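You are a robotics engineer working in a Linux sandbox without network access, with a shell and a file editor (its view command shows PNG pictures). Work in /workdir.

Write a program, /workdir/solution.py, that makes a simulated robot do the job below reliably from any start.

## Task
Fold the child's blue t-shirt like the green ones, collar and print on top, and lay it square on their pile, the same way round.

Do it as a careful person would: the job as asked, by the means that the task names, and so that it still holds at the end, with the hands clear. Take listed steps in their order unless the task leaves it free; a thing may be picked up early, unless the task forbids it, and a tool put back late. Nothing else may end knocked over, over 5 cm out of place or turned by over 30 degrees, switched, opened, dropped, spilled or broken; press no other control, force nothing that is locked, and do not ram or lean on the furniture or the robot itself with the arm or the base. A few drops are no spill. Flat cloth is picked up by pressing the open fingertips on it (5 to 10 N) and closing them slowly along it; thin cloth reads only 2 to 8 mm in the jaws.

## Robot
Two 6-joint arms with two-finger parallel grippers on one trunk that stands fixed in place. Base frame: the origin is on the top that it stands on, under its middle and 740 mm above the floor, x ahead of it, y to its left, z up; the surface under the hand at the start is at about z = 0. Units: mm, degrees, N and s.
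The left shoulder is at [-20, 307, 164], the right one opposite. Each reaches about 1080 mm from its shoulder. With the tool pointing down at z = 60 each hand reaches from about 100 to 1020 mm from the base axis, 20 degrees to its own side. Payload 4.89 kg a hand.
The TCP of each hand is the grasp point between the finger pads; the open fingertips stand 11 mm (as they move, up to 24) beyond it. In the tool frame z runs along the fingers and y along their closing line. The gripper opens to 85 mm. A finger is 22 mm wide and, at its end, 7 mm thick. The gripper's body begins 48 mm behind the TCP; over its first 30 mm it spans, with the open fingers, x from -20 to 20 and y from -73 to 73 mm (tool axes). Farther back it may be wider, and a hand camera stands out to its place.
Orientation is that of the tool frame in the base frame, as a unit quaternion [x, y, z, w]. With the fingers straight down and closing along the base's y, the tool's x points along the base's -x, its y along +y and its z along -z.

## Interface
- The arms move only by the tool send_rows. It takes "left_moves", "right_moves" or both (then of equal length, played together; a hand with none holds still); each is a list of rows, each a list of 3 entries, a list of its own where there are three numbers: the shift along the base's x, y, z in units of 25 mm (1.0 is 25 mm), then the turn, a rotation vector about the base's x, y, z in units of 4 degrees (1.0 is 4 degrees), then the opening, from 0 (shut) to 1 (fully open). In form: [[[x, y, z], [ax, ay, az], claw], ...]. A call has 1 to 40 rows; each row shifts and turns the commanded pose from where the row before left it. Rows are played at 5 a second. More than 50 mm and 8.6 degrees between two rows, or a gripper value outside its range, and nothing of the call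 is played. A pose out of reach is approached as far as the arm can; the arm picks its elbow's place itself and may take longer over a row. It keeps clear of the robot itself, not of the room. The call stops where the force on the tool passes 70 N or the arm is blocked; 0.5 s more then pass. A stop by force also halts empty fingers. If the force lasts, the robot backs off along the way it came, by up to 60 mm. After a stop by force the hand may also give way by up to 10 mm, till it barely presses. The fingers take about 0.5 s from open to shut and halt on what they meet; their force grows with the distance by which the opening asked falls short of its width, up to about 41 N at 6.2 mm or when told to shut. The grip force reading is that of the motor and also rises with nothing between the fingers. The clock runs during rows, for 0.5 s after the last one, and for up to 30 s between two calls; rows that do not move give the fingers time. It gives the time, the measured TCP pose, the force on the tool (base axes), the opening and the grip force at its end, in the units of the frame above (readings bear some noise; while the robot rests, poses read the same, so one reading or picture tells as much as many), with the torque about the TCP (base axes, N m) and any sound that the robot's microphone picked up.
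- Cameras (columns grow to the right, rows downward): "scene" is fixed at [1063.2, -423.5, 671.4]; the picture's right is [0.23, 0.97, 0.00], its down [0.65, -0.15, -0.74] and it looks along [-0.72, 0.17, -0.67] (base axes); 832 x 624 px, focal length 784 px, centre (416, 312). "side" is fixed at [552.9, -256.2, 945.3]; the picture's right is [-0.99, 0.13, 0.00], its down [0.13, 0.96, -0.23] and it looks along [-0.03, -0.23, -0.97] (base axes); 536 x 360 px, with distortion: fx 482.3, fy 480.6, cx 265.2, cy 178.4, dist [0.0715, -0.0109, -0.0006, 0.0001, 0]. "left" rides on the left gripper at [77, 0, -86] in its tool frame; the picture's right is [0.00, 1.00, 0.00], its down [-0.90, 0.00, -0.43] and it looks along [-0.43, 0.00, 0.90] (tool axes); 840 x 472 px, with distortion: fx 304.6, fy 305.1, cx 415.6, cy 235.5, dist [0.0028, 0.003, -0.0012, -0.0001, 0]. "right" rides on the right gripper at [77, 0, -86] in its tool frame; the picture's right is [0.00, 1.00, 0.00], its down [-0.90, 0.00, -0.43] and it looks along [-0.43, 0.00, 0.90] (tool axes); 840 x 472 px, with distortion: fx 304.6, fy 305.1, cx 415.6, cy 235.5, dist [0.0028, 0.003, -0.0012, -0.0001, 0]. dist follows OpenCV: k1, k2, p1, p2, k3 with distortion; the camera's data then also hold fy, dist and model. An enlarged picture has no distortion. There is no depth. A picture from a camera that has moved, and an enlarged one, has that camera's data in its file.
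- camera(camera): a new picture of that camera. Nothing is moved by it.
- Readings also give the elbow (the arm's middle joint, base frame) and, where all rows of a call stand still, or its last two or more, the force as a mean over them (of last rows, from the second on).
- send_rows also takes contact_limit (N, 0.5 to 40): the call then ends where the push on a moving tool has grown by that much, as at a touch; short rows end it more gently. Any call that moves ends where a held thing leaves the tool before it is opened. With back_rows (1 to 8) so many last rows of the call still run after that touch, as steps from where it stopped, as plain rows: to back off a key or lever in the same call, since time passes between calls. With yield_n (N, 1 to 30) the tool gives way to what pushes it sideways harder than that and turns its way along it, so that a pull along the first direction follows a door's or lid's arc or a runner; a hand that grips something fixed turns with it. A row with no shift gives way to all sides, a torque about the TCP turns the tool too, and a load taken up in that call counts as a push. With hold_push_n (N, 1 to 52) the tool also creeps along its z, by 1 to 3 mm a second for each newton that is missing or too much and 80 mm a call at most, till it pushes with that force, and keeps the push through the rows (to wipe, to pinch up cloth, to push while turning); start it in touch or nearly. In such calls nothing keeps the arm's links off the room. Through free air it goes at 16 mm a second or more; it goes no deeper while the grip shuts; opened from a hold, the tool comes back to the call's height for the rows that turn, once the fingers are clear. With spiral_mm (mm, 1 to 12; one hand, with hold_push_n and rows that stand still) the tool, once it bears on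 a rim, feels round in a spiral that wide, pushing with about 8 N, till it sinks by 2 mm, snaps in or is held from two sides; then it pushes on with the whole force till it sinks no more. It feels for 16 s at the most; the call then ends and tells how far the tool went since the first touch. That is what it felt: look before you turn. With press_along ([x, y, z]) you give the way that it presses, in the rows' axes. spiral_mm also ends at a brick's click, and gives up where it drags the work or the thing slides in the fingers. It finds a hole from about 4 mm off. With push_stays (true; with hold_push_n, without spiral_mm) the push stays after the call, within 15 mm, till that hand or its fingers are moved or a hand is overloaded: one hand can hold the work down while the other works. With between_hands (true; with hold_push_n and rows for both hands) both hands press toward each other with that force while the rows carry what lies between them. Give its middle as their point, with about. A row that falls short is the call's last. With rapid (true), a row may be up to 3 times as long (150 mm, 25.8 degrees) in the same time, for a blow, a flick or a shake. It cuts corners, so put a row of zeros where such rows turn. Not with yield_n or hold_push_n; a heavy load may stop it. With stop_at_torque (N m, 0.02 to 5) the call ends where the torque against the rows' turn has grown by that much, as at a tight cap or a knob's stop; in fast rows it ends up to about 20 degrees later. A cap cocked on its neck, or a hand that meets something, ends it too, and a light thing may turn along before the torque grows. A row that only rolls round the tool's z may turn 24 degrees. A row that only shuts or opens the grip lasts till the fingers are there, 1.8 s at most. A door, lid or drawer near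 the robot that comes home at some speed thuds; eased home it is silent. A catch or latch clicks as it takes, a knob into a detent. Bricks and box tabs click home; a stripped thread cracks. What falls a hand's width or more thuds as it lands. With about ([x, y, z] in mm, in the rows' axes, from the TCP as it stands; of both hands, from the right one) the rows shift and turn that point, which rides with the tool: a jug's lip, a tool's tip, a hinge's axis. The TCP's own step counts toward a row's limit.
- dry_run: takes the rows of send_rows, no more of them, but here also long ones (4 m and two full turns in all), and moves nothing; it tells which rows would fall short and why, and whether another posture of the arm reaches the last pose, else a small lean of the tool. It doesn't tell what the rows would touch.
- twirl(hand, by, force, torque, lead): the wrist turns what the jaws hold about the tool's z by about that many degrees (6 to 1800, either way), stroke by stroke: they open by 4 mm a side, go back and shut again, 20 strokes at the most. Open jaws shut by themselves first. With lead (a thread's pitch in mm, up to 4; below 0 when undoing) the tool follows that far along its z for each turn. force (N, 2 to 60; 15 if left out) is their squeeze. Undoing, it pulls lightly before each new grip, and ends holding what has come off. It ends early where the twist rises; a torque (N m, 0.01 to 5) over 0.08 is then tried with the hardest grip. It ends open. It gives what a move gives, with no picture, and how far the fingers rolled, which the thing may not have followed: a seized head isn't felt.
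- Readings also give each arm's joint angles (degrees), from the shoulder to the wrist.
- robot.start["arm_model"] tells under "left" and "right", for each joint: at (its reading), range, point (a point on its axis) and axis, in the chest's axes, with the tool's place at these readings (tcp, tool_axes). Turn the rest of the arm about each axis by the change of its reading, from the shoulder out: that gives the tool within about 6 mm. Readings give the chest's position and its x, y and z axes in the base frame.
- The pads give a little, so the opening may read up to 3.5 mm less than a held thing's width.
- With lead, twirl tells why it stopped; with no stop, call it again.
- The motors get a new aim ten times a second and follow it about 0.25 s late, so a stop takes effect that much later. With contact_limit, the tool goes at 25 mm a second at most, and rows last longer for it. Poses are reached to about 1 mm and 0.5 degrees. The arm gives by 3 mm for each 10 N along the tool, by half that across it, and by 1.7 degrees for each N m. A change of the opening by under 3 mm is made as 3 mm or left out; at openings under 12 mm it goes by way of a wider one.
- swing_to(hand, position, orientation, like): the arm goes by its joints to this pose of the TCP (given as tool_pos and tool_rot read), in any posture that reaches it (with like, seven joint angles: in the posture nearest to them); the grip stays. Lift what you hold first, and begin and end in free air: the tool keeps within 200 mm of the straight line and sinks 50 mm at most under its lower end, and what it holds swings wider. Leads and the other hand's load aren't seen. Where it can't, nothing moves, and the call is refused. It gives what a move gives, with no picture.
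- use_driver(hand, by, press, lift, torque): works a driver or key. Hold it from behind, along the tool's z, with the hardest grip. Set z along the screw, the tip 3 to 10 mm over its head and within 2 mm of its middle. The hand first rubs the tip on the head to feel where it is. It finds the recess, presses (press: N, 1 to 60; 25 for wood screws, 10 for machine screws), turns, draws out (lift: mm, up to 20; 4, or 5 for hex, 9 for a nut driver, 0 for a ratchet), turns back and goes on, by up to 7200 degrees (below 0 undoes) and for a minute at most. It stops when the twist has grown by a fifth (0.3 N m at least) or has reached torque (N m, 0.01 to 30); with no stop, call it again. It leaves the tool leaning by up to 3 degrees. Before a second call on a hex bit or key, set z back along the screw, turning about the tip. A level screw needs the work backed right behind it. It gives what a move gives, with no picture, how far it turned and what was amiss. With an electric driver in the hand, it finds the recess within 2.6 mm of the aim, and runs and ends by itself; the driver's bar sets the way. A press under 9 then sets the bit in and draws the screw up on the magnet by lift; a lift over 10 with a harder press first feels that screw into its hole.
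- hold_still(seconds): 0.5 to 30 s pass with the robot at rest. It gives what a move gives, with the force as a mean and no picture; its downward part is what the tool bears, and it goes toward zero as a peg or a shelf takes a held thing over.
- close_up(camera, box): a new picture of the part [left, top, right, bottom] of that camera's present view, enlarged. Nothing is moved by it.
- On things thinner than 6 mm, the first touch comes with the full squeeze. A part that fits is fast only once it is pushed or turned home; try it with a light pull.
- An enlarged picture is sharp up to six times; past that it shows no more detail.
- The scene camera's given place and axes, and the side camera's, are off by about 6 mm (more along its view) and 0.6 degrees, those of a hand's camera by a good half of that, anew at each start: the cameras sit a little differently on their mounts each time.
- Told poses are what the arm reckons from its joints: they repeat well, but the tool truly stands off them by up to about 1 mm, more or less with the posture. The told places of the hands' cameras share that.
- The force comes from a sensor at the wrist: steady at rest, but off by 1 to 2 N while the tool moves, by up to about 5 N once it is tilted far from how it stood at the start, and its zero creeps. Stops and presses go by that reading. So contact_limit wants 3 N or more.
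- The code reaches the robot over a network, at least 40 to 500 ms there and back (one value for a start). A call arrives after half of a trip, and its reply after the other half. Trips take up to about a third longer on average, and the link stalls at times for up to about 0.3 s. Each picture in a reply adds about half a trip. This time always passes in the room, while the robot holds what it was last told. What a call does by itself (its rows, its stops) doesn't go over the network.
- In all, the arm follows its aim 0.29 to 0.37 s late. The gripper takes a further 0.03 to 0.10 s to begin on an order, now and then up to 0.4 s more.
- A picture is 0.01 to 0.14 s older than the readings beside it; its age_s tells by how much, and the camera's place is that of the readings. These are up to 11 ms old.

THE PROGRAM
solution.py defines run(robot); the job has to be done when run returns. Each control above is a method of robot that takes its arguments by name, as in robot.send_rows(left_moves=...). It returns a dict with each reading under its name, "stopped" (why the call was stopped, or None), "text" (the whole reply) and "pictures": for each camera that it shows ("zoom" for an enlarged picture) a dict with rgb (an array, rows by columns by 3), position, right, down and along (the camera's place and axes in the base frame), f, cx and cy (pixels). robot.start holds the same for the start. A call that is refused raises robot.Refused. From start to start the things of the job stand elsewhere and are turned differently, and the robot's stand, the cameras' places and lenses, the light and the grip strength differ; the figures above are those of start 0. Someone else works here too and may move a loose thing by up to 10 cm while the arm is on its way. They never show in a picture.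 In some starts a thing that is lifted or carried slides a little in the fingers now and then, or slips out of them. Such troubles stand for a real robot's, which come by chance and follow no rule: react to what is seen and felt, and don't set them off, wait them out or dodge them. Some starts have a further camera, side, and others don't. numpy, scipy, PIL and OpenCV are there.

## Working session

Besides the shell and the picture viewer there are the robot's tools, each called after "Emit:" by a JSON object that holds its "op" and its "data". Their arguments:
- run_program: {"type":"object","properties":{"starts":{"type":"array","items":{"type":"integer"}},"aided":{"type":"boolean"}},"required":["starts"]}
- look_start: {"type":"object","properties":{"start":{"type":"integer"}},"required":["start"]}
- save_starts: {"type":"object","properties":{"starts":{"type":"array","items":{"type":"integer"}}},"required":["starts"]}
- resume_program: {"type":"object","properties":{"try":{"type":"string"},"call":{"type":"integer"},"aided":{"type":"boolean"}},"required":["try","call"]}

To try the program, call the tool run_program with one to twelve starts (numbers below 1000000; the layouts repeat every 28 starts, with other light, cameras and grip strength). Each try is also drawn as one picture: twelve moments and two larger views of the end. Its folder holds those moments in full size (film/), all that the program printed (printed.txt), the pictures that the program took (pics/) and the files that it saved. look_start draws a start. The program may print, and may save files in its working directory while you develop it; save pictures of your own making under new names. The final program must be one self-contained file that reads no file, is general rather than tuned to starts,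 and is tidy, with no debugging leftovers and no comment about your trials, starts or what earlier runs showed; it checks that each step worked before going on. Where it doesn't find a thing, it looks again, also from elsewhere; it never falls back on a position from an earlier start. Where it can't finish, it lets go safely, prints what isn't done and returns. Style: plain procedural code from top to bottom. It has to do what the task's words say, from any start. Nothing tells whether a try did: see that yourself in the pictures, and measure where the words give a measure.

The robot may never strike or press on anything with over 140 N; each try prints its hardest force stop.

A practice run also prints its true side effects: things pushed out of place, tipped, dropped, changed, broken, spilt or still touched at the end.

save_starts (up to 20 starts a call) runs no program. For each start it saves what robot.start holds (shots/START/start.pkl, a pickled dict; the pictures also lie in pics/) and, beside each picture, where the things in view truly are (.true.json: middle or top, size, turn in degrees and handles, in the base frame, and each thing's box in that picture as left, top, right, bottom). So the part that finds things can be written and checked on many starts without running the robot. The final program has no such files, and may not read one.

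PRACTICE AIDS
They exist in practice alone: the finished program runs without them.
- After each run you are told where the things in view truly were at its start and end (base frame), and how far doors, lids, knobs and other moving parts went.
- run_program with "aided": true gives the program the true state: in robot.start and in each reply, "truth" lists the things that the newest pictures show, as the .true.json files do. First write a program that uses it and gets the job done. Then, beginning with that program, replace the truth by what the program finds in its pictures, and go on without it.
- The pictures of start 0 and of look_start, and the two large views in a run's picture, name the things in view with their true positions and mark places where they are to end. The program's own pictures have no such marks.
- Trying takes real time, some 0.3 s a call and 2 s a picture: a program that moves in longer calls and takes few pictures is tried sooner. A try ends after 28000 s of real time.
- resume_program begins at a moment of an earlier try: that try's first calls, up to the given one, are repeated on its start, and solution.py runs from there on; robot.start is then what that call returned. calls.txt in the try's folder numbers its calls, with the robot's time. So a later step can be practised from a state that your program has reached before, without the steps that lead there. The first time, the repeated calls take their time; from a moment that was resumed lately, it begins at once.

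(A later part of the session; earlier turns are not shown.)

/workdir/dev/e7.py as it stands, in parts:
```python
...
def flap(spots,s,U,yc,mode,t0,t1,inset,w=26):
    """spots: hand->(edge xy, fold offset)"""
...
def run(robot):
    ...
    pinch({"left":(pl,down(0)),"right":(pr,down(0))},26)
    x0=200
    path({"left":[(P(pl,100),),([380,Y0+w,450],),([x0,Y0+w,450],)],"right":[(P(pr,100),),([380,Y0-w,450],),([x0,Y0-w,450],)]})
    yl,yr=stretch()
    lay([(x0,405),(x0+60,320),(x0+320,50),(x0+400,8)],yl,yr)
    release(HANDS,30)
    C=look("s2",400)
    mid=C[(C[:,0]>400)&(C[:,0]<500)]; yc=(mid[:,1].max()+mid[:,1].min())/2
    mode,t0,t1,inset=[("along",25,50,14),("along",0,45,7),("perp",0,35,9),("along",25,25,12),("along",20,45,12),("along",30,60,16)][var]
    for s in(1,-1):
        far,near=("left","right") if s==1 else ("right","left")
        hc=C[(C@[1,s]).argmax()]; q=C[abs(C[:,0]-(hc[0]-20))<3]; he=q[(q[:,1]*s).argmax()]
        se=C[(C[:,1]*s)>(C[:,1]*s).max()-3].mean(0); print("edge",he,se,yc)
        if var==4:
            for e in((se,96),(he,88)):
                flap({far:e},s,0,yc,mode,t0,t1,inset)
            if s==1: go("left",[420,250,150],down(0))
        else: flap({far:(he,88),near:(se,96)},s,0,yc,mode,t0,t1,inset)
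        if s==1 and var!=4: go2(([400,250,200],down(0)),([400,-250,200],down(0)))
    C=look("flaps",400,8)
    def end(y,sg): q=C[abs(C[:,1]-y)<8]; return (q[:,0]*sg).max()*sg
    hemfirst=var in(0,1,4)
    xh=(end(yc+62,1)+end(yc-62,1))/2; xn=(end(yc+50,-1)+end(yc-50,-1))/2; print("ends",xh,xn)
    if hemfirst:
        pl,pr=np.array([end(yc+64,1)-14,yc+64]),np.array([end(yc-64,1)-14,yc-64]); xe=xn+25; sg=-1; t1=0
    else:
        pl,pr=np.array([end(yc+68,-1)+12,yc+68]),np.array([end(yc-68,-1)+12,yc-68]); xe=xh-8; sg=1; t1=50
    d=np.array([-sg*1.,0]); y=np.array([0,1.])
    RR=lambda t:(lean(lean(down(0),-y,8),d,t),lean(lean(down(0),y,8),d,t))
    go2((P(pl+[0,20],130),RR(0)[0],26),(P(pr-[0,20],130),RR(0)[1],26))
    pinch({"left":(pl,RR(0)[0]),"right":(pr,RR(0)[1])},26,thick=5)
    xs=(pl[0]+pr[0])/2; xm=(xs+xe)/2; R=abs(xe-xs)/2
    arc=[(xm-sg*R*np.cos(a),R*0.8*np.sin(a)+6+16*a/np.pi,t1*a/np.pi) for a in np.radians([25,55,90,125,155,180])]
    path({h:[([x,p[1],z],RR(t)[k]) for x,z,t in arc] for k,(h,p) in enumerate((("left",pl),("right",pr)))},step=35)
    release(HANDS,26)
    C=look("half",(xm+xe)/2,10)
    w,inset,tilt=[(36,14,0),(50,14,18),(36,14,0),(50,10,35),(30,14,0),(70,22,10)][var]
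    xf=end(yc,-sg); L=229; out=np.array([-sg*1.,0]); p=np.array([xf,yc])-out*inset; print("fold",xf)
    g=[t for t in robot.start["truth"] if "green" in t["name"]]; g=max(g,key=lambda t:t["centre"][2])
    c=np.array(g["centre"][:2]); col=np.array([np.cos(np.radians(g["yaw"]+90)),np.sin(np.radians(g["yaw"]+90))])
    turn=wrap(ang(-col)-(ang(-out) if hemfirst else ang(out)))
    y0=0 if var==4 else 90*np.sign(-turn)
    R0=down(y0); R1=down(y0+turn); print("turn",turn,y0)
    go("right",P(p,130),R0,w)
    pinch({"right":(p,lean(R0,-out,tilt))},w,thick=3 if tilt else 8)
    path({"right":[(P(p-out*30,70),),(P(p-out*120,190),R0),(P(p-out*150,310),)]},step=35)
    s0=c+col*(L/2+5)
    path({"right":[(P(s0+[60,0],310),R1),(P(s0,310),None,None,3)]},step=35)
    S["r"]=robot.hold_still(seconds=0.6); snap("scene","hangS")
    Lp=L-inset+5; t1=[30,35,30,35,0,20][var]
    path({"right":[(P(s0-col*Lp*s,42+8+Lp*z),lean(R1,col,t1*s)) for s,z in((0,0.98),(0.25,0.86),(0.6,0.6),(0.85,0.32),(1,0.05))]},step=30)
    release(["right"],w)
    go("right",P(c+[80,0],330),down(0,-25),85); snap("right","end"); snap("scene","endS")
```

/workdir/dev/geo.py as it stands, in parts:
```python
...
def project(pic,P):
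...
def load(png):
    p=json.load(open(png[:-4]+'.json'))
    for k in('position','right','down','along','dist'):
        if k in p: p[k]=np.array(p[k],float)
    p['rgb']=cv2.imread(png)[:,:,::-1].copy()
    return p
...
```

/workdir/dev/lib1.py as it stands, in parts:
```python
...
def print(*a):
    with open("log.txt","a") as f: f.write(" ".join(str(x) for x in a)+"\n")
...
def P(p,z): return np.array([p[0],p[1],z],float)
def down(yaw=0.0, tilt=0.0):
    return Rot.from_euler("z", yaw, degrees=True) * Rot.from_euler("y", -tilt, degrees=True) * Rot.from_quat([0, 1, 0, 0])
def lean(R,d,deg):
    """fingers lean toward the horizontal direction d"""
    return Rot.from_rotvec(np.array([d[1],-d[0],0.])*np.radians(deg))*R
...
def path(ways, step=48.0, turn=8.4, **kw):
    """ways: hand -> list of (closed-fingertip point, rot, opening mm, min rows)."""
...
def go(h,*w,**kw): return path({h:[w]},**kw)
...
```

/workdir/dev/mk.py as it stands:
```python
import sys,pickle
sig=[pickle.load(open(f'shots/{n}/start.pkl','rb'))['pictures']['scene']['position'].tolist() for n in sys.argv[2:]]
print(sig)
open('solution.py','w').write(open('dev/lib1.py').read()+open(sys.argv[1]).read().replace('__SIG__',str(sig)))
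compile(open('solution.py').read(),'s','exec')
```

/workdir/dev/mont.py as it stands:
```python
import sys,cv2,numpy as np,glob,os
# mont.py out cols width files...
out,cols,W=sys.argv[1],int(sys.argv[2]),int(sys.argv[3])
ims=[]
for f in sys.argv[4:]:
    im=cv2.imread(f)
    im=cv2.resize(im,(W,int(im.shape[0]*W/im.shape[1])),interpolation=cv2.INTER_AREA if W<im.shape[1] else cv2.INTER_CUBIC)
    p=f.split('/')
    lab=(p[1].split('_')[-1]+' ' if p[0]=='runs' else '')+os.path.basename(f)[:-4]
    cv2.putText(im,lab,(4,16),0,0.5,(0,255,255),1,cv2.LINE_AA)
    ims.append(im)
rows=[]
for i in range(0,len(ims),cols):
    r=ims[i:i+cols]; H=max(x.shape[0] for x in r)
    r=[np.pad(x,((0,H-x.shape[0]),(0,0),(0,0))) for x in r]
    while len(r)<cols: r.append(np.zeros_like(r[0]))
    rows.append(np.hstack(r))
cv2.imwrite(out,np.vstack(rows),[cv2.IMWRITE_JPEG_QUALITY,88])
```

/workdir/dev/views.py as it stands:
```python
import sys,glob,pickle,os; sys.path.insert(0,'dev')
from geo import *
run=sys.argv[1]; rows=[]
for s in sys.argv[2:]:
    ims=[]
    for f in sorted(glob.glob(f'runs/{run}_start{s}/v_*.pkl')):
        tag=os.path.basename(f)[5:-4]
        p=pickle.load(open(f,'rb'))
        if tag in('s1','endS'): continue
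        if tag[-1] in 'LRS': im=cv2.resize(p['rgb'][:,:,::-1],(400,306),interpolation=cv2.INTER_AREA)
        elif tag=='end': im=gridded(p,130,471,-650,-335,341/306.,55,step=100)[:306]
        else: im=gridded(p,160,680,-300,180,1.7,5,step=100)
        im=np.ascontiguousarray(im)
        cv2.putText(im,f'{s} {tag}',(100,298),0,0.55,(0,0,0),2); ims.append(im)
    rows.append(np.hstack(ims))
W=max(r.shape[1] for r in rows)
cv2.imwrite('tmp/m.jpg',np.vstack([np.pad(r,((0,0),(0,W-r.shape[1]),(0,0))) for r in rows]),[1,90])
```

View /workdir/tmp/m.jpg

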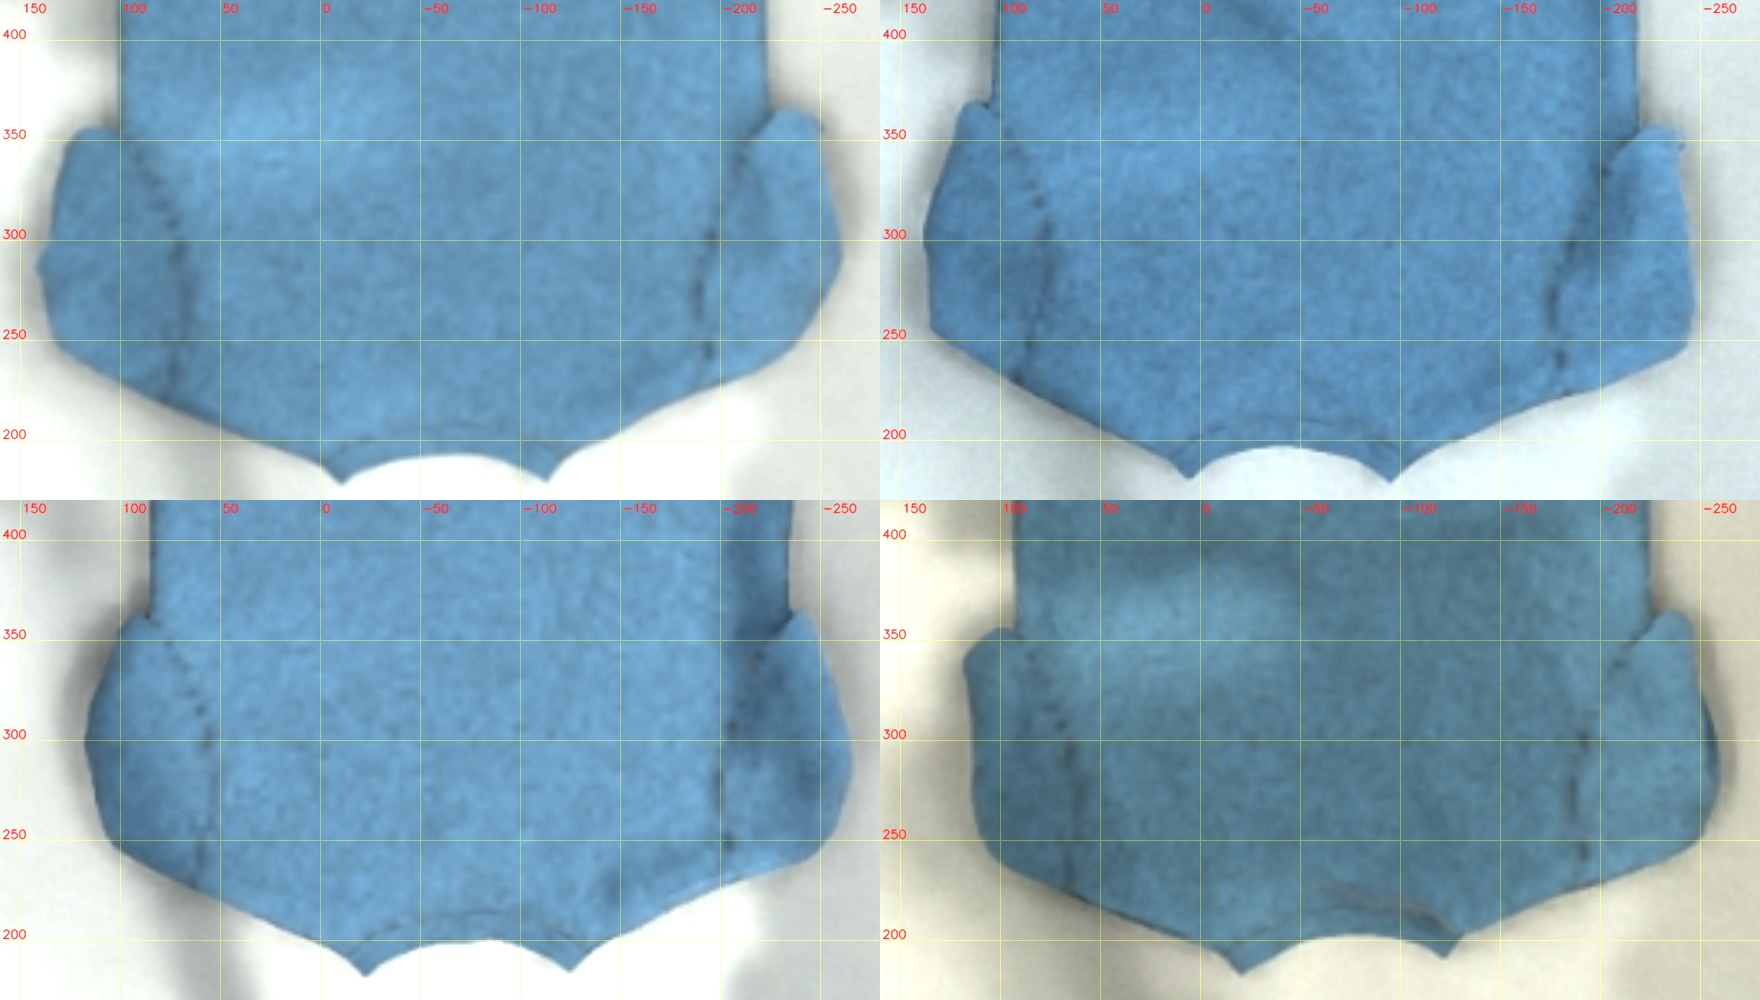

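View /workdir/tmp/m2.jpg

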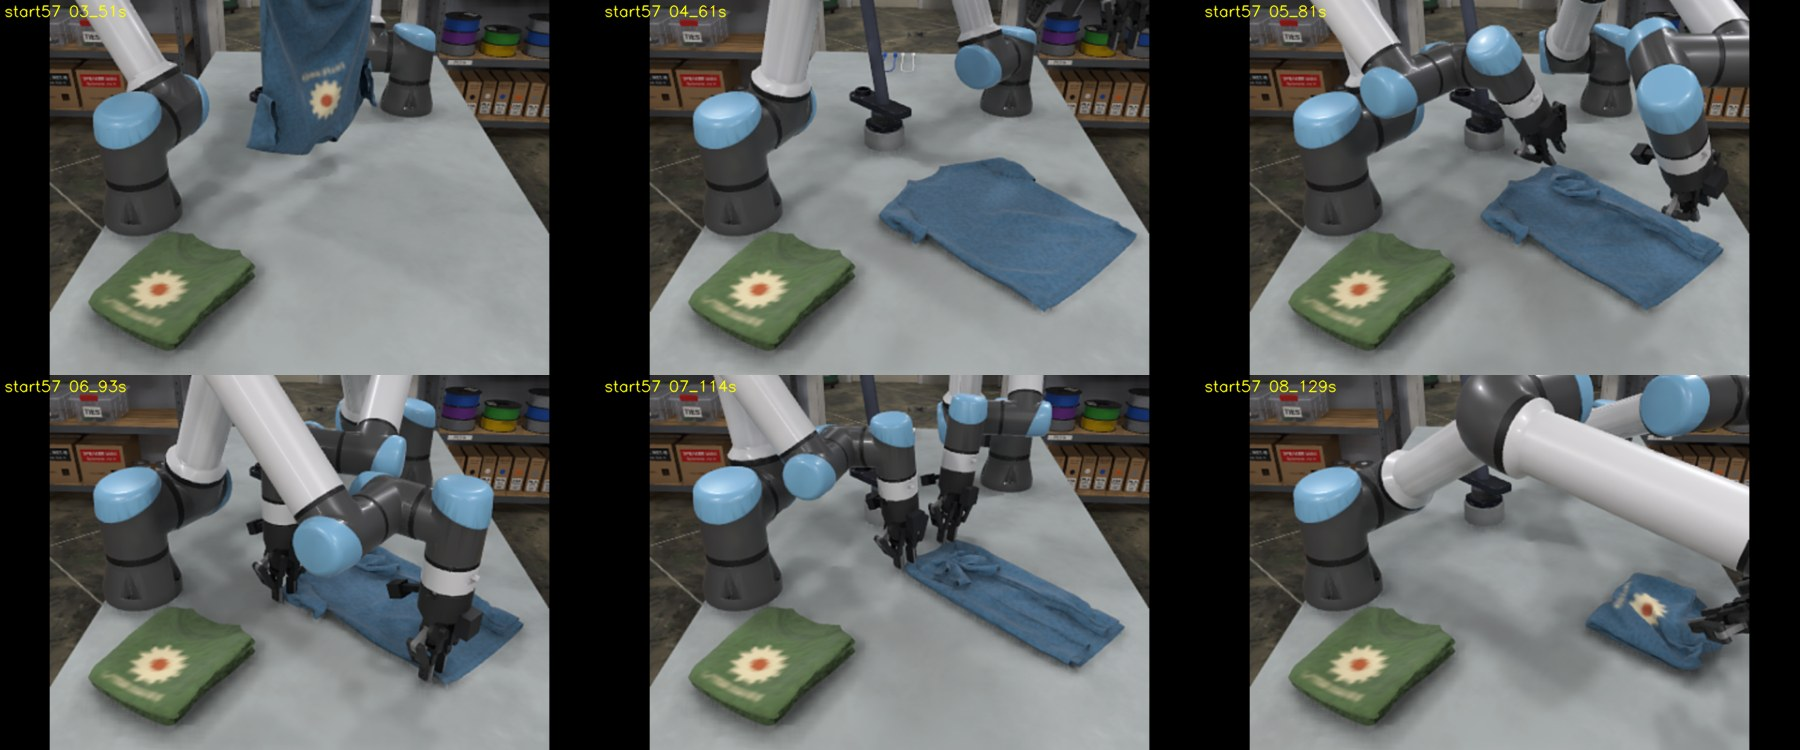

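```bash
cd /workdir; ls runs/010_start*/film | tr '\n' ' '; for s in 1 29 57 85 113 141; do grep -n "T s1\|T s2" runs/010_start$s/log.txt; grep "T half\|T flaps" runs/010_start$s/log.txt; done; python - <<'E'
import cv2,glob
print(cv2.imread(glob.glob('runs/010_start57/film/03*')[0]).shape)
E
python dev/mont.py tmp/m.jpg 3 620 runs/010_start{1,85,141}/film/0[1]*.png runs/010_start{1,57,141}/film/03*.png runs/010_start{1,57,141}/film/02*.png
```

```text
runs/010_start1/film: 00_0s.png 01_12s.png 02_25s.png 03_36s.png 04_50s.png 05_66s.png 06_85s.png 07_98s.png 08_112s.png 09_129s.png 10_138s.png 11_139s.png  runs/010_start113/film: 00_0s.png 01_12s.png 02_31s.png 03_42s.png 04_66s.png 05_76s.png 06_95s.png 07_107s.png 08_132s.png 09_149s.png 10_167s.png 11_167s.png  runs/010_start141/film: 00_0s.png 01_12s.png 02_29s.png 03_45s.png 04_58s.png 05_74s.png 06_94s.png 07_107s.png 08_120s.png 09_134s.png 10_157s.png 11_158s.png  runs/010_start29/film: 00_0s.png 01_12s.png 02_23s.png 03_42s.png 04_60s.png 05_74s.png 06_87s.png 07_100s.png 08_114s.png 09_137s.png 10_151s.png 11_152s.png  runs/010_start57/film: 00_0s.png 01_13s.png 02_31s.png 03_51s.png 04_61s.png 05_81s.png 06_93s.png 07_114s.png 08_129s.png 09_149s.png 10_167s.png 11_168s.png  runs/010_start85/film: 00_0s.png 01_13s.png 02_29s.png 03_43s.png 04_58s.png 05_69s.png 06_90s.png 07_103s.png 08_123s.png 09_137s.png 10_162s.png 11_164s.png 13:   T s1 [[522, 75, 12], [501, -211, 3], [261, -262, 3], [303, 151, 1], [367, -58, 6]] 0.63 33.0
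26:   T s2 [[613, 108, 2], [602, -200, 6], [318, -234, 1], [299, 109, 1], [193, -62, 2]] 0.93 29.0
   T flaps [[615, -63, 16], [596, -105, 20], [308, -99, 28], [292, -31, 9], [198, -44, 2]] 0.47 43.0
   T half [[203, -58, 49], [172, -103, 6], [297, -96, 26], [287, -32, 8], [196, -42, 2]] 0.23 49.0
13:   T s1 [[516, 70, 6], [511, -209, 4], [264, -261, 2], [273, 162, 1], [369, -57, 6]] 0.64 32.0
26:   T s2 [[610, 68, 2], [605, -188, 2], [314, -245, 1], [301, 76, 1], [196, -61, 2]] 0.9 28.0
   T flaps [[611, -33, 13], [602, -129, 6], [293, -103, 27], [314, -60, 15], [209, -57, 2]] 0.43 53.0
   T half [[235, -8, 41], [236, -117, 29], [279, -105, 17], [301, -59, 14], [196, -65, 2]] 0.22 68.0
13:   T s1 [[507, 87, 4], [508, -205, 2], [261, -268, 4], [302, 150, 1], [365, -61, 6]] 0.62 36.0
26:   T s2 [[616, 92, 2], [613, -199, 2], [304, -218, 1], [313, 92, 1], [202, -47, 3]] 0.9 31.0
   T flaps [[619, -26, 22], [614, -92, 13], [299, -100, 16], [319, -8, 27], [205, -42, 3]] 0.54 33.0
   T half [[622, -20, 10], [619, -82, 9], [578, -71, 19], [462, -9, 38], [651, -36, 22]] 0.27 56.0
13:   T s1 [[519, 87, 9], [500, -212, 2], [258, -267, 2], [306, 154, 1], [367, -63, 6]] 0.63 37.0
26:   T s2 [[627, 82, 2], [606, -213, 2], [319, -240, 1], [311, 74, 1], [204, -75, 4]] 0.91 30.0
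   T flaps [[631, -85, 20], [610, -135, 13], [304, -115, 20], [315, -51, 17], [210, -59, 4]] 0.44 41.0
   T half [[625, -87, 14], [603, -137, 9], [555, -157, 21], [529, -27, 10], [678, -59, 2]] 0.24 44.0
13:   T s1 [[518, 87, 8], [509, -207, 3], [263, -265, 3], [288, 158, 1], [366, -61, 6]] 0.63 34.0
26:   T s2 [[613, 103, 2], [613, -206, 2], [321, -242, 1], [308, 107, 1], [194, -60, 2]] 0.92 31.0
   T flaps [[553, 102, 13], [554, -202, 2], [316, -69, 26], [266, -28, 16], [186, -58, 2]] 0.54 51.0
   T half [[387, -161, 15], [252, -146, 25], [287, -76, 24], [250, -24, 16], [165, -32, 2]] 0.31 75.0
13:   T s1 [[514, 72, 5], [511, -209, 3], [262, -265, 3], [307, 153, 1], [365, -57, 6]] 0.63 37.0
26:   T s2 [[595, 75, 3], [607, -205, 4], [306, -234, 1], [292, 70, 1], [197, -61, 2]] 0.87 31.0
   T flaps [[597, -20, 10], [605, -125, 18], [305, -101, 15], [330, 8, 19], [199, -56, 2]] 0.54 45.0
   T half [[599, -19, 8], [606, -120, 10], [549, -83, 6], [505, 24, 30], [662, -59, 2]] 0.31 53.0
(400, 640, 3)
```

View /workdir/tmp/m.jpg

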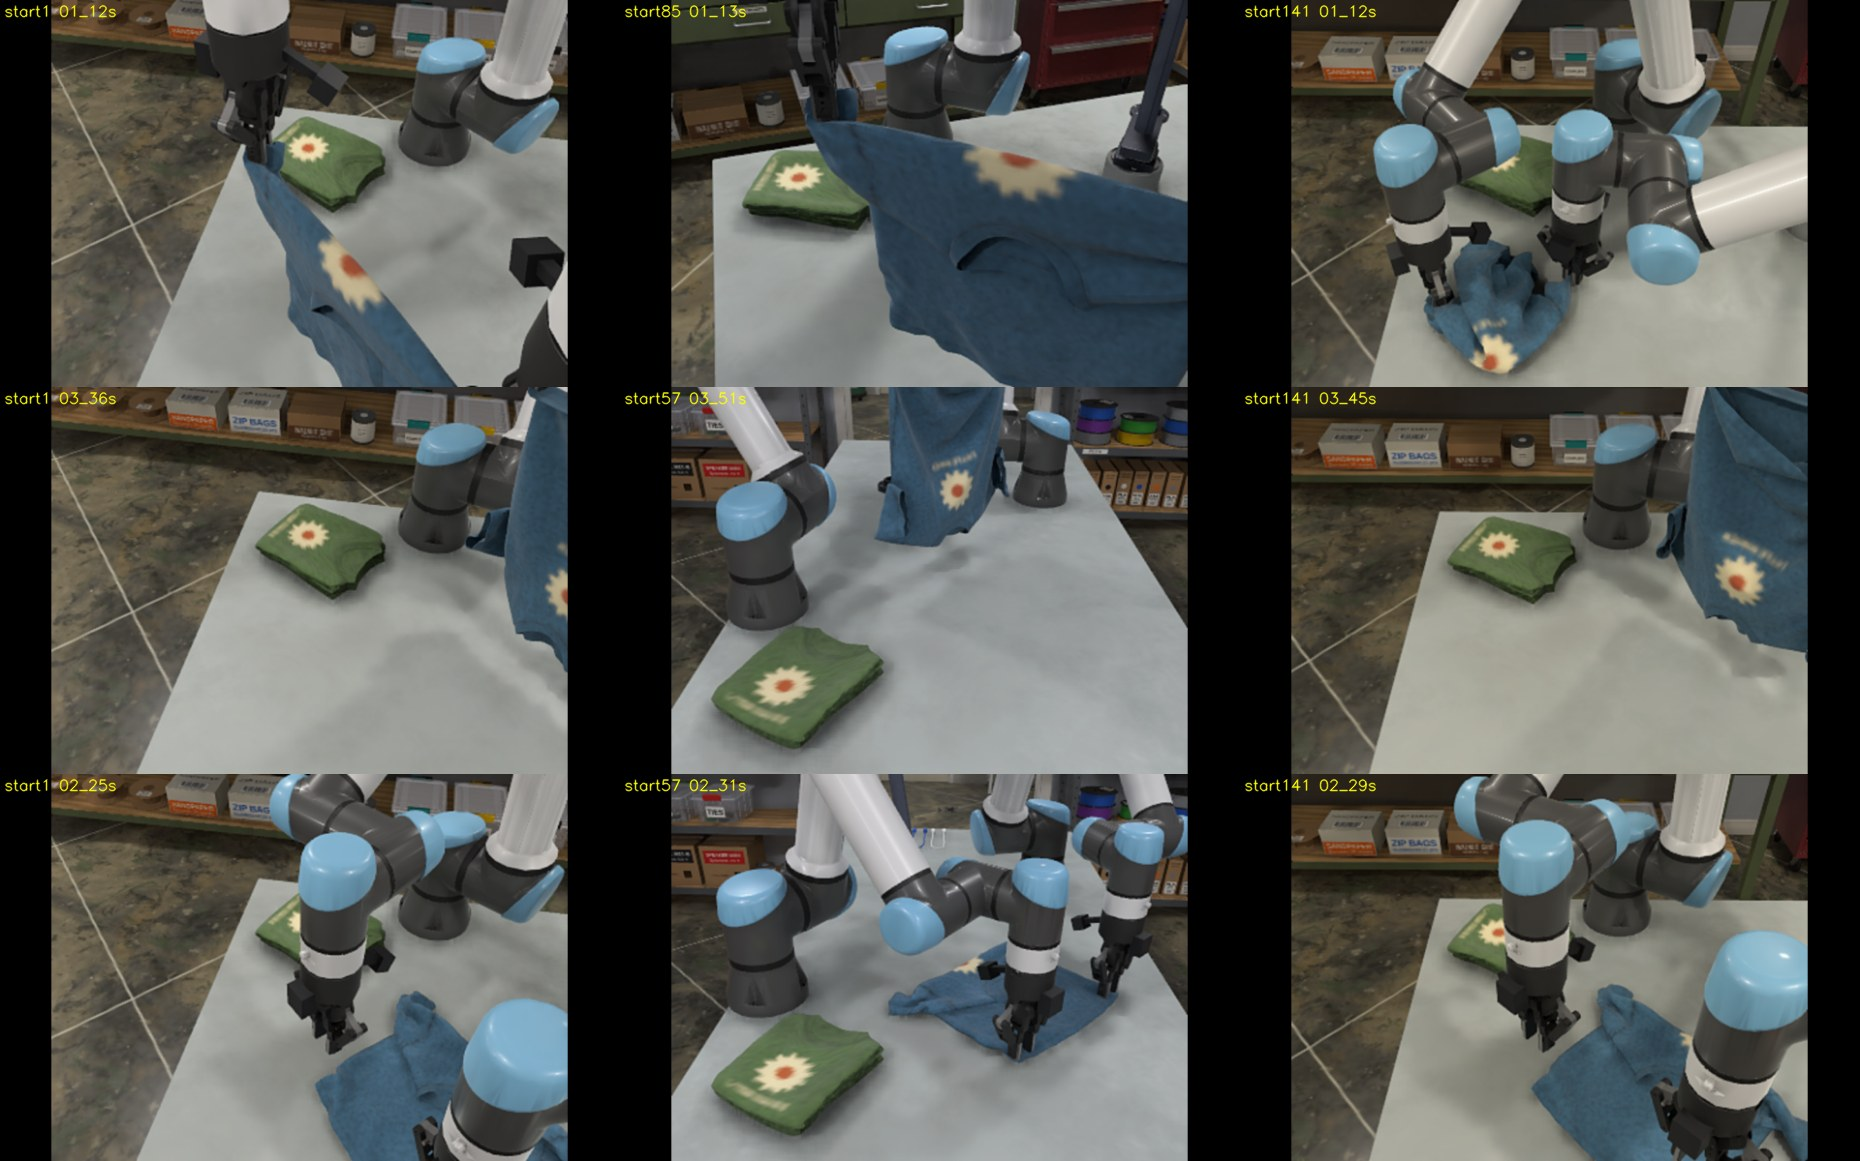

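```bash
cd /workdir; cat > dev/endv.py <<'E'
import sys,glob,pickle,os; sys.path.insert(0,'dev')
from geo import *
def framed(p,c,yaw,z,res=0.7,H=165,W=140):
    col=np.array([np.cos(np.radians(yaw+90)),np.sin(np.radians(yaw+90)),0]); u=np.array([col[1],-col[0],0])
    V,U=np.meshgrid(np.arange(H,-H,-res),np.arange(-W,W,res),indexing='ij')
    uv=np.nan_to_num(project(p,np.array([c[0],c[1],z])+V[...,None]*col+U[...,None]*u),nan=-9).astype(np.float32)
    im=cv2.remap(p['rgb'],uv[...,0],uv[...,1],cv2.INTER_CUBIC)[:,:,::-1].copy()
    for d,k in((0,(0,255,255)),(25,(0,0,255)),(-25,(0,0,255))):
        cv2.rectangle(im,(int((W-94.5-d)/res),int((H-114.5-d)/res)),(int((W+94.5+d)/res),int((H+114.5+d)/res)),k,1)
    return im
if __name__=='__main__':
    ims=[]
    for s in sys.argv[2:]:
        for f in sorted(glob.glob(f'runs/{sys.argv[1]}_start{s}/v_*_end.pkl')):
            im=framed(pickle.load(open(f,'rb')),(302,-490),20,52); cv2.putText(im,s,(5,20),0,.6,(0,0,0),2); ims.append(im)
    while len(ims)%3: ims.append(0*ims[0])
    cv2.imwrite('tmp/m2.jpg',np.vstack([np.hstack(ims[i:i+3]) for i in range(0,len(ims),3)]))
E
python dev/endv.py 010 1 29 85
```

```text
(no output)
```

View /workdir/tmp/m2.jpg

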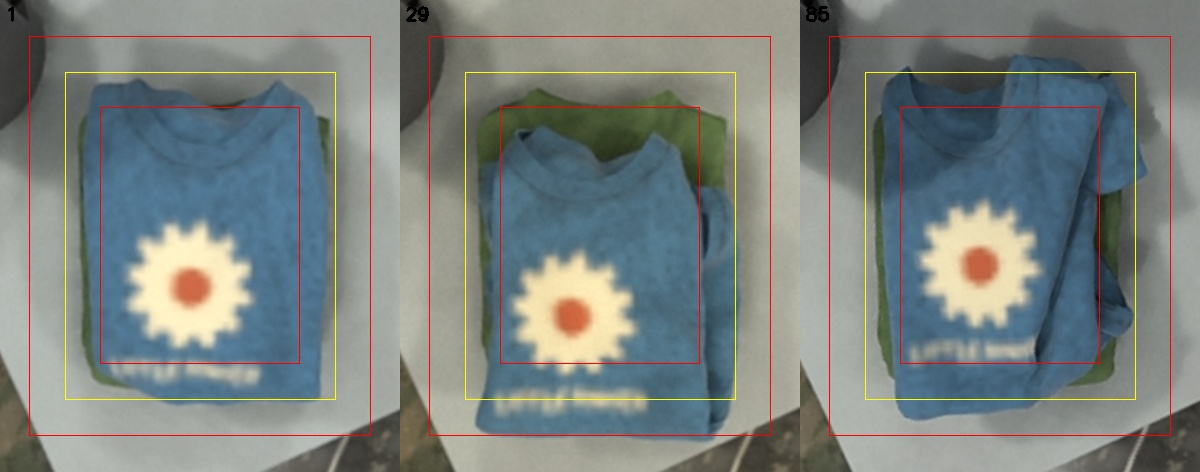

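```bash
cd /workdir; python - <<'E'
s=open('dev/e7.py').read()
s=s.replace('mode,t0,t1,inset=[("along",25,50,14),("along",0,45,7),("perp",0,35,9),("along",25,25,12),("along",20,45,12),("along",30,60,16)][var]',
 'mode,t0,inset="perp",0,9; t1,Us,Uh=[(35,96,88),(35,93,78),(20,93,78),(20,96,82),(35,93,78),(10,96,82)][var]')
s=s.replace('''        if var==4:
            for e in((se,96),(he,88)):
                flap({far:e},s,0,yc,mode,t0,t1,inset)
            if s==1: go("left",[420,250,150],down(0))
        else: flap({far:(he,88),near:(se,96)},s,0,yc,mode,t0,t1,inset)
        if s==1 and var!=4:''','''        flap({far:(he,Uh),near:(se,Us)},s,0,yc,mode,t0,t1,inset)
        if s==1:''')
s=s.replace("hemfirst=var in(0,1,4)","hemfirst=True").replace("xe=xn+25","xe=xn+[55,55,35,40,55,55][var]")
s=s.replace("[(36,14,0),(50,14,18),(36,14,0),(50,10,35),(30,14,0),(70,22,10)][var]","[(36,14,0),(36,14,0),(36,30,0),(56,26,0),(26,12,0),(36,18,0)][var]")
s=s.replace("y0=0 if var==4 else 90*np.sign(-turn)","y0=90*np.sign(-turn)")
s=s.replace('''go("right",P(p,130),R0,w)''','''q=C[abs(C[:,0]-xf+45)<8]; p[1]=(q[:,1].max()+q[:,1].min())/2; print("centre",p,yc,q[:,1].max()-q[:,1].min())
    go("right",P(p,130),R0,w)''')
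s=s.replace('''path({"right":[(P(s0+[60,0],310),R1),(P(s0,310),None,None,3)]},step=35)''','''Rh=lean(R1,col,35 if var==5 else 0)
    path({"right":[(P(s0+[60,0],310),Rh),(P(s0,310),None,None,3)]},step=35)''')
s=s.replace("Lp=L-inset+5; t1=[30,35,30,35,0,20][var]","Lp=L-12; t1=30").replace("lean(R1,col,t1*s))","lean(R1,col,35 if var==5 else t1*s))")
open('dev/e8.py','w').write(s)
E
python dev/mk.py dev/e8.py 1 29 57 85 113 141;  python dev/mock1.py 1 29 57 85 113 141
```

```text
[[751.9, 155.2, 745.3], [846.2, -581.4, 770.8], [885.8, -762.7, 569.1], [896.4, 24.1, 574.9], [1162.9, -63.9, 659.4], [840.2, 144.2, 705.4]]
1 100.00000000000004
29 99.80000000000004
57 99.60000000000004
85 99.20000000000005
113 99.60000000000004
141 98.00000000000003
```

Emit:
{"op": "run_program", "data": {"starts": [1,29,57,85,113,141], "aided": true}}

```text
start 1: the program ran to its end; ended at 140 s after 58 calls; force stops 0; side effects: child tee is still touched; picture: runs/011_start1/film.png
truly, at the start (base frame, mm): blue t-shirt middle [541.0, -264.0, 21.0], its own corners (two of the hem, then the upper outer ends) [[501.0, -276.0, 3.0], [501.0, -301.0, 2.0], [597.0, -342.0, 1.0], [406.0, -237.0, 2.0]], the middle of its top edge [517.0, -220.0, 1.0], 29% lying open; folded green t-shirt middle [302.0, -490.0, 31.0], turned 20.0 degrees; folded green t-shirt middle [293.0, -487.0, 10.0], turned 17.0 degrees
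truly, at the end (base frame, mm): blue t-shirt middle [274.0, -399.0, 39.0], its own corners (two of the hem, then the upper outer ends) [[395.0, -525.0, 45.0], [279.0, -371.0, 29.0], [247.0, -323.0, 7.0], [142.0, -395.0, 4.0]], the middle of its top edge [228.0, -264.0, 8.0], 35% lying open; folded green t-shirt middle [302.0, -490.0, 31.0], turned 20.0 degrees; folded green t-shirt middle [293.0, -487.0, 10.0], turned 17.0 degrees

start 29: the program ran to its end; ended at 148 s after 58 calls; force stops 0; side effects: none; picture: runs/011_start29/film.png
truly, at the start (base frame, mm): blue t-shirt middle [541.0, -264.0, 21.0], its own corners (two of the hem, then the upper outer ends) [[501.0, -276.0, 3.0], [501.0, -301.0, 2.0], [597.0, -342.0, 1.0], [406.0, -237.0, 2.0]], the middle of its top edge [517.0, -220.0, 1.0], 29% lying open; folded green t-shirt middle [302.0, -490.0, 31.0], turned 20.0 degrees; folded green t-shirt middle [293.0, -487.0, 10.0], turned 17.0 degrees
truly, at the end (base frame, mm): blue t-shirt middle [310.0, -511.0, 63.0], its own corners (two of the hem, then the upper outer ends) [[264.0, -438.0, 46.0], [314.0, -450.0, 49.0], [335.0, -525.0, 61.0], [239.0, -467.0, 62.0]], the middle of its top edge [301.0, -408.0, 44.0], 24% lying open; folded green t-shirt middle [302.0, -490.0, 31.0], turned 20.0 degrees; folded green t-shirt middle [293.0, -487.0, 10.0], turned 17.0 degrees

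start 57: the program ran to its end; ended at 148 s after 59 calls; force stops 0; side effects: none; picture: runs/011_start57/film.png
truly, at the start (base frame, mm): blue t-shirt middle [541.0, -264.0, 21.0], its own corners (two of the hem, then the upper outer ends) [[501.0, -276.0, 3.0], [501.0, -301.0, 2.0], [597.0, -342.0, 1.0], [406.0, -237.0, 2.0]], the middle of its top edge [517.0, -220.0, 1.0], 29% lying open; folded green t-shirt middle [302.0, -490.0, 31.0], turned 20.0 degrees; folded green t-shirt middle [293.0, -487.0, 10.0], turned 17.0 degrees
truly, at the end (base frame, mm): blue t-shirt middle [304.0, -507.0, 62.0], its own corners (two of the hem, then the upper outer ends) [[271.0, -445.0, 43.0], [304.0, -440.0, 51.0], [334.0, -526.0, 47.0], [246.0, -474.0, 65.0]], the middle of its top edge [276.0, -384.0, 43.0], 25% lying open; folded green t-shirt middle [302.0, -490.0, 31.0], turned 20.0 degrees; folded green t-shirt middle [293.0, -487.0, 10.0], turned 17.0 degrees

start 85: the program ran to its end; ended at 153 s after 58 calls; force stops 0; side effects: none; picture: runs/011_start85/film.png
truly, at the start (base frame, mm): blue t-shirt middle [541.0, -264.0, 21.0], its own corners (two of the hem, then the upper outer ends) [[501.0, -276.0, 3.0], [501.0, -301.0, 2.0], [597.0, -342.0, 1.0], [406.0, -237.0, 2.0]], the middle of its top edge [517.0, -220.0, 1.0], 29% lying open; folded green t-shirt middle [302.0, -490.0, 31.0], turned 20.0 degrees; folded green t-shirt middle [293.0, -487.0, 10.0], turned 17.0 degrees
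truly, at the end (base frame, mm): blue t-shirt middle [318.0, -556.0, 55.0], its own corners (two of the hem, then the upper outer ends) [[265.0, -462.0, 49.0], [329.0, -464.0, 49.0], [375.0, -549.0, 54.0], [264.0, -579.0, 51.0]], the middle of its top edge [281.0, -476.0, 45.0], 22% lying open; folded green t-shirt middle [302.0, -490.0, 31.0], turned 20.0 degrees; folded green t-shirt middle [293.0, -487.0, 10.0], turned 17.0 degrees

start 113: the program ran to its end; ended at 129 s after 58 calls; force stops 0; side effects: none; picture: runs/011_start113/film.png
truly, at the start (base frame, mm): blue t-shirt middle [541.0, -264.0, 21.0], its own corners (two of the hem, then the upper outer ends) [[501.0, -276.0, 3.0], [501.0, -301.0, 2.0], [597.0, -342.0, 1.0], [406.0, -237.0, 2.0]], the middle of its top edge [517.0, -220.0, 1.0], 29% lying open; folded green t-shirt middle [302.0, -490.0, 31.0], turned 20.0 degrees; folded green t-shirt middle [293.0, -487.0, 10.0], turned 17.0 degrees
truly, at the end (base frame, mm): blue t-shirt middle [311.0, -390.0, 42.0], its own corners (two of the hem, then the upper outer ends) [[328.0, -600.0, 53.0], [366.0, -571.0, 45.0], [311.0, -320.0, 22.0], [334.0, -261.0, 27.0]], the middle of its top edge [301.0, -229.0, 2.0], 31% lying open; folded green t-shirt middle [302.0, -490.0, 31.0], turned 20.0 degrees; folded green t-shirt middle [293.0, -487.0, 10.0], turned 17.0 degrees

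start 141: the program ran to its end; ended at 143 s after 59 calls; force stops 0; side effects: none; picture: runs/011_start141/film.png
truly, at the start (base frame, mm): blue t-shirt middle [541.0, -264.0, 21.0], its own corners (two of the hem, then the upper outer ends) [[501.0, -276.0, 3.0], [501.0, -301.0, 2.0], [597.0, -342.0, 1.0], [406.0, -237.0, 2.0]], the middle of its top edge [517.0, -220.0, 1.0], 29% lying open; folded green t-shirt middle [302.0, -490.0, 31.0], turned 20.0 degrees; folded green t-shirt middle [293.0, -487.0, 10.0], turned 17.0 degrees
truly, at the end (base frame, mm): blue t-shirt middle [310.0, -515.0, 62.0], its own corners (two of the hem, then the upper outer ends) [[274.0, -462.0, 43.0], [350.0, -396.0, 62.0], [350.0, -479.0, 56.0], [248.0, -521.0, 57.0]], the middle of its top edge [292.0, -441.0, 44.0], 23% lying open; folded green t-shirt middle [302.0, -490.0, 31.0], turned 20.0 degrees; folded green t-shirt middle [293.0, -487.0, 10.0], turned 17.0 degrees
```

```bash
cd /workdir; python dev/views.py 011 1 29 57 85 113 141; python dev/endv.py 011 1 29 57 85 113 141; for s in 1 29 57 85 113 141; do echo $s; grep "T half\|T flaps\|T end \|centre" runs/011_start$s/log.txt; done
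```

```text
1
   T flaps [[590, -9, 9], [606, -95, 16], [301, -40, 10], [278, 46, 26], [201, -43, 3]] 0.55 38.0
   T half [[381, -142, 30], [241, -88, 31], [293, -41, 10], [276, 44, 23], [193, -34, 4]] 0.31 52.0
centre [417.5 -65. ] -53.75 198.0
   T end [[395, -525, 45], [279, -371, 29], [247, -323, 7], [142, -395, 4], [228, -264, 8]] 0.35 83.0
29
   T flaps [[610, -54, 9], [611, -84, 14], [332, -80, 18], [269, 3, 25], [203, -58, 2]] 0.49 36.0
   T half [[207, -47, 10], [233, -86, 35], [329, -81, 16], [266, -1, 12], [202, -58, 2]] 0.25 46.0
centre [389. -68.] -68.0 183.0
   T end [[264, -438, 46], [314, -450, 49], [335, -525, 61], [239, -467, 62], [301, -408, 44]] 0.24 94.0
57
   T flaps [[612, -66, 18], [610, -92, 13], [323, -87, 29], [313, -21, 24], [211, -60, 2]] 0.5 37.0
   T half [[182, -75, 26], [192, -104, 7], [302, -85, 24], [301, -20, 19], [207, -64, 2]] 0.25 48.0
centre [356.5 -63.5] -69.5 183.0
   T end [[271, -445, 43], [304, -440, 51], [334, -526, 47], [246, -474, 65], [276, -384, 43]] 0.25 90.0
85
   T flaps [[619, -66, 17], [612, -91, 15], [318, -110, 12], [305, -10, 32], [200, -49, 2]] 0.5 47.0
   T half [[224, -30, 63], [226, -107, 44], [317, -107, 11], [284, -8, 18], [198, -53, 5]] 0.24 63.0
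centre [351.5 -62. ] -66.5 180.0
   T end [[265, -462, 49], [329, -464, 49], [375, -549, 54], [264, -579, 51], [281, -476, 45]] 0.22 82.0
113
   T flaps [[618, -53, 17], [606, -80, 12], [319, -46, 19], [277, 17, 29], [202, -47, 4]] 0.5 33.0
   T half [[620, -47, 12], [610, -83, 11], [320, -46, 19], [278, 17, 29], [203, -47, 3]] 0.5 33.0
centre [610.   -56.75] -60.5 160.5
   T end [[328, -600, 53], [366, -571, 45], [311, -320, 22], [334, -261, 27], [301, -229, 2]] 0.31 104.0
141
   T flaps [[611, -48, 15], [623, -95, 14], [304, -113, 27], [292, -9, 28], [203, -57, 3]] 0.53 32.0
   T half [[196, -78, 5], [221, -98, 26], [300, -114, 20], [284, -15, 19], [204, -63, 2]] 0.26 45.0
centre [385.   -68.75] -63.5 184.5
   T end [[274, -462, 43], [350, -396, 62], [350, -479, 56], [248, -521, 57], [292, -441, 44]] 0.23 103.0
```

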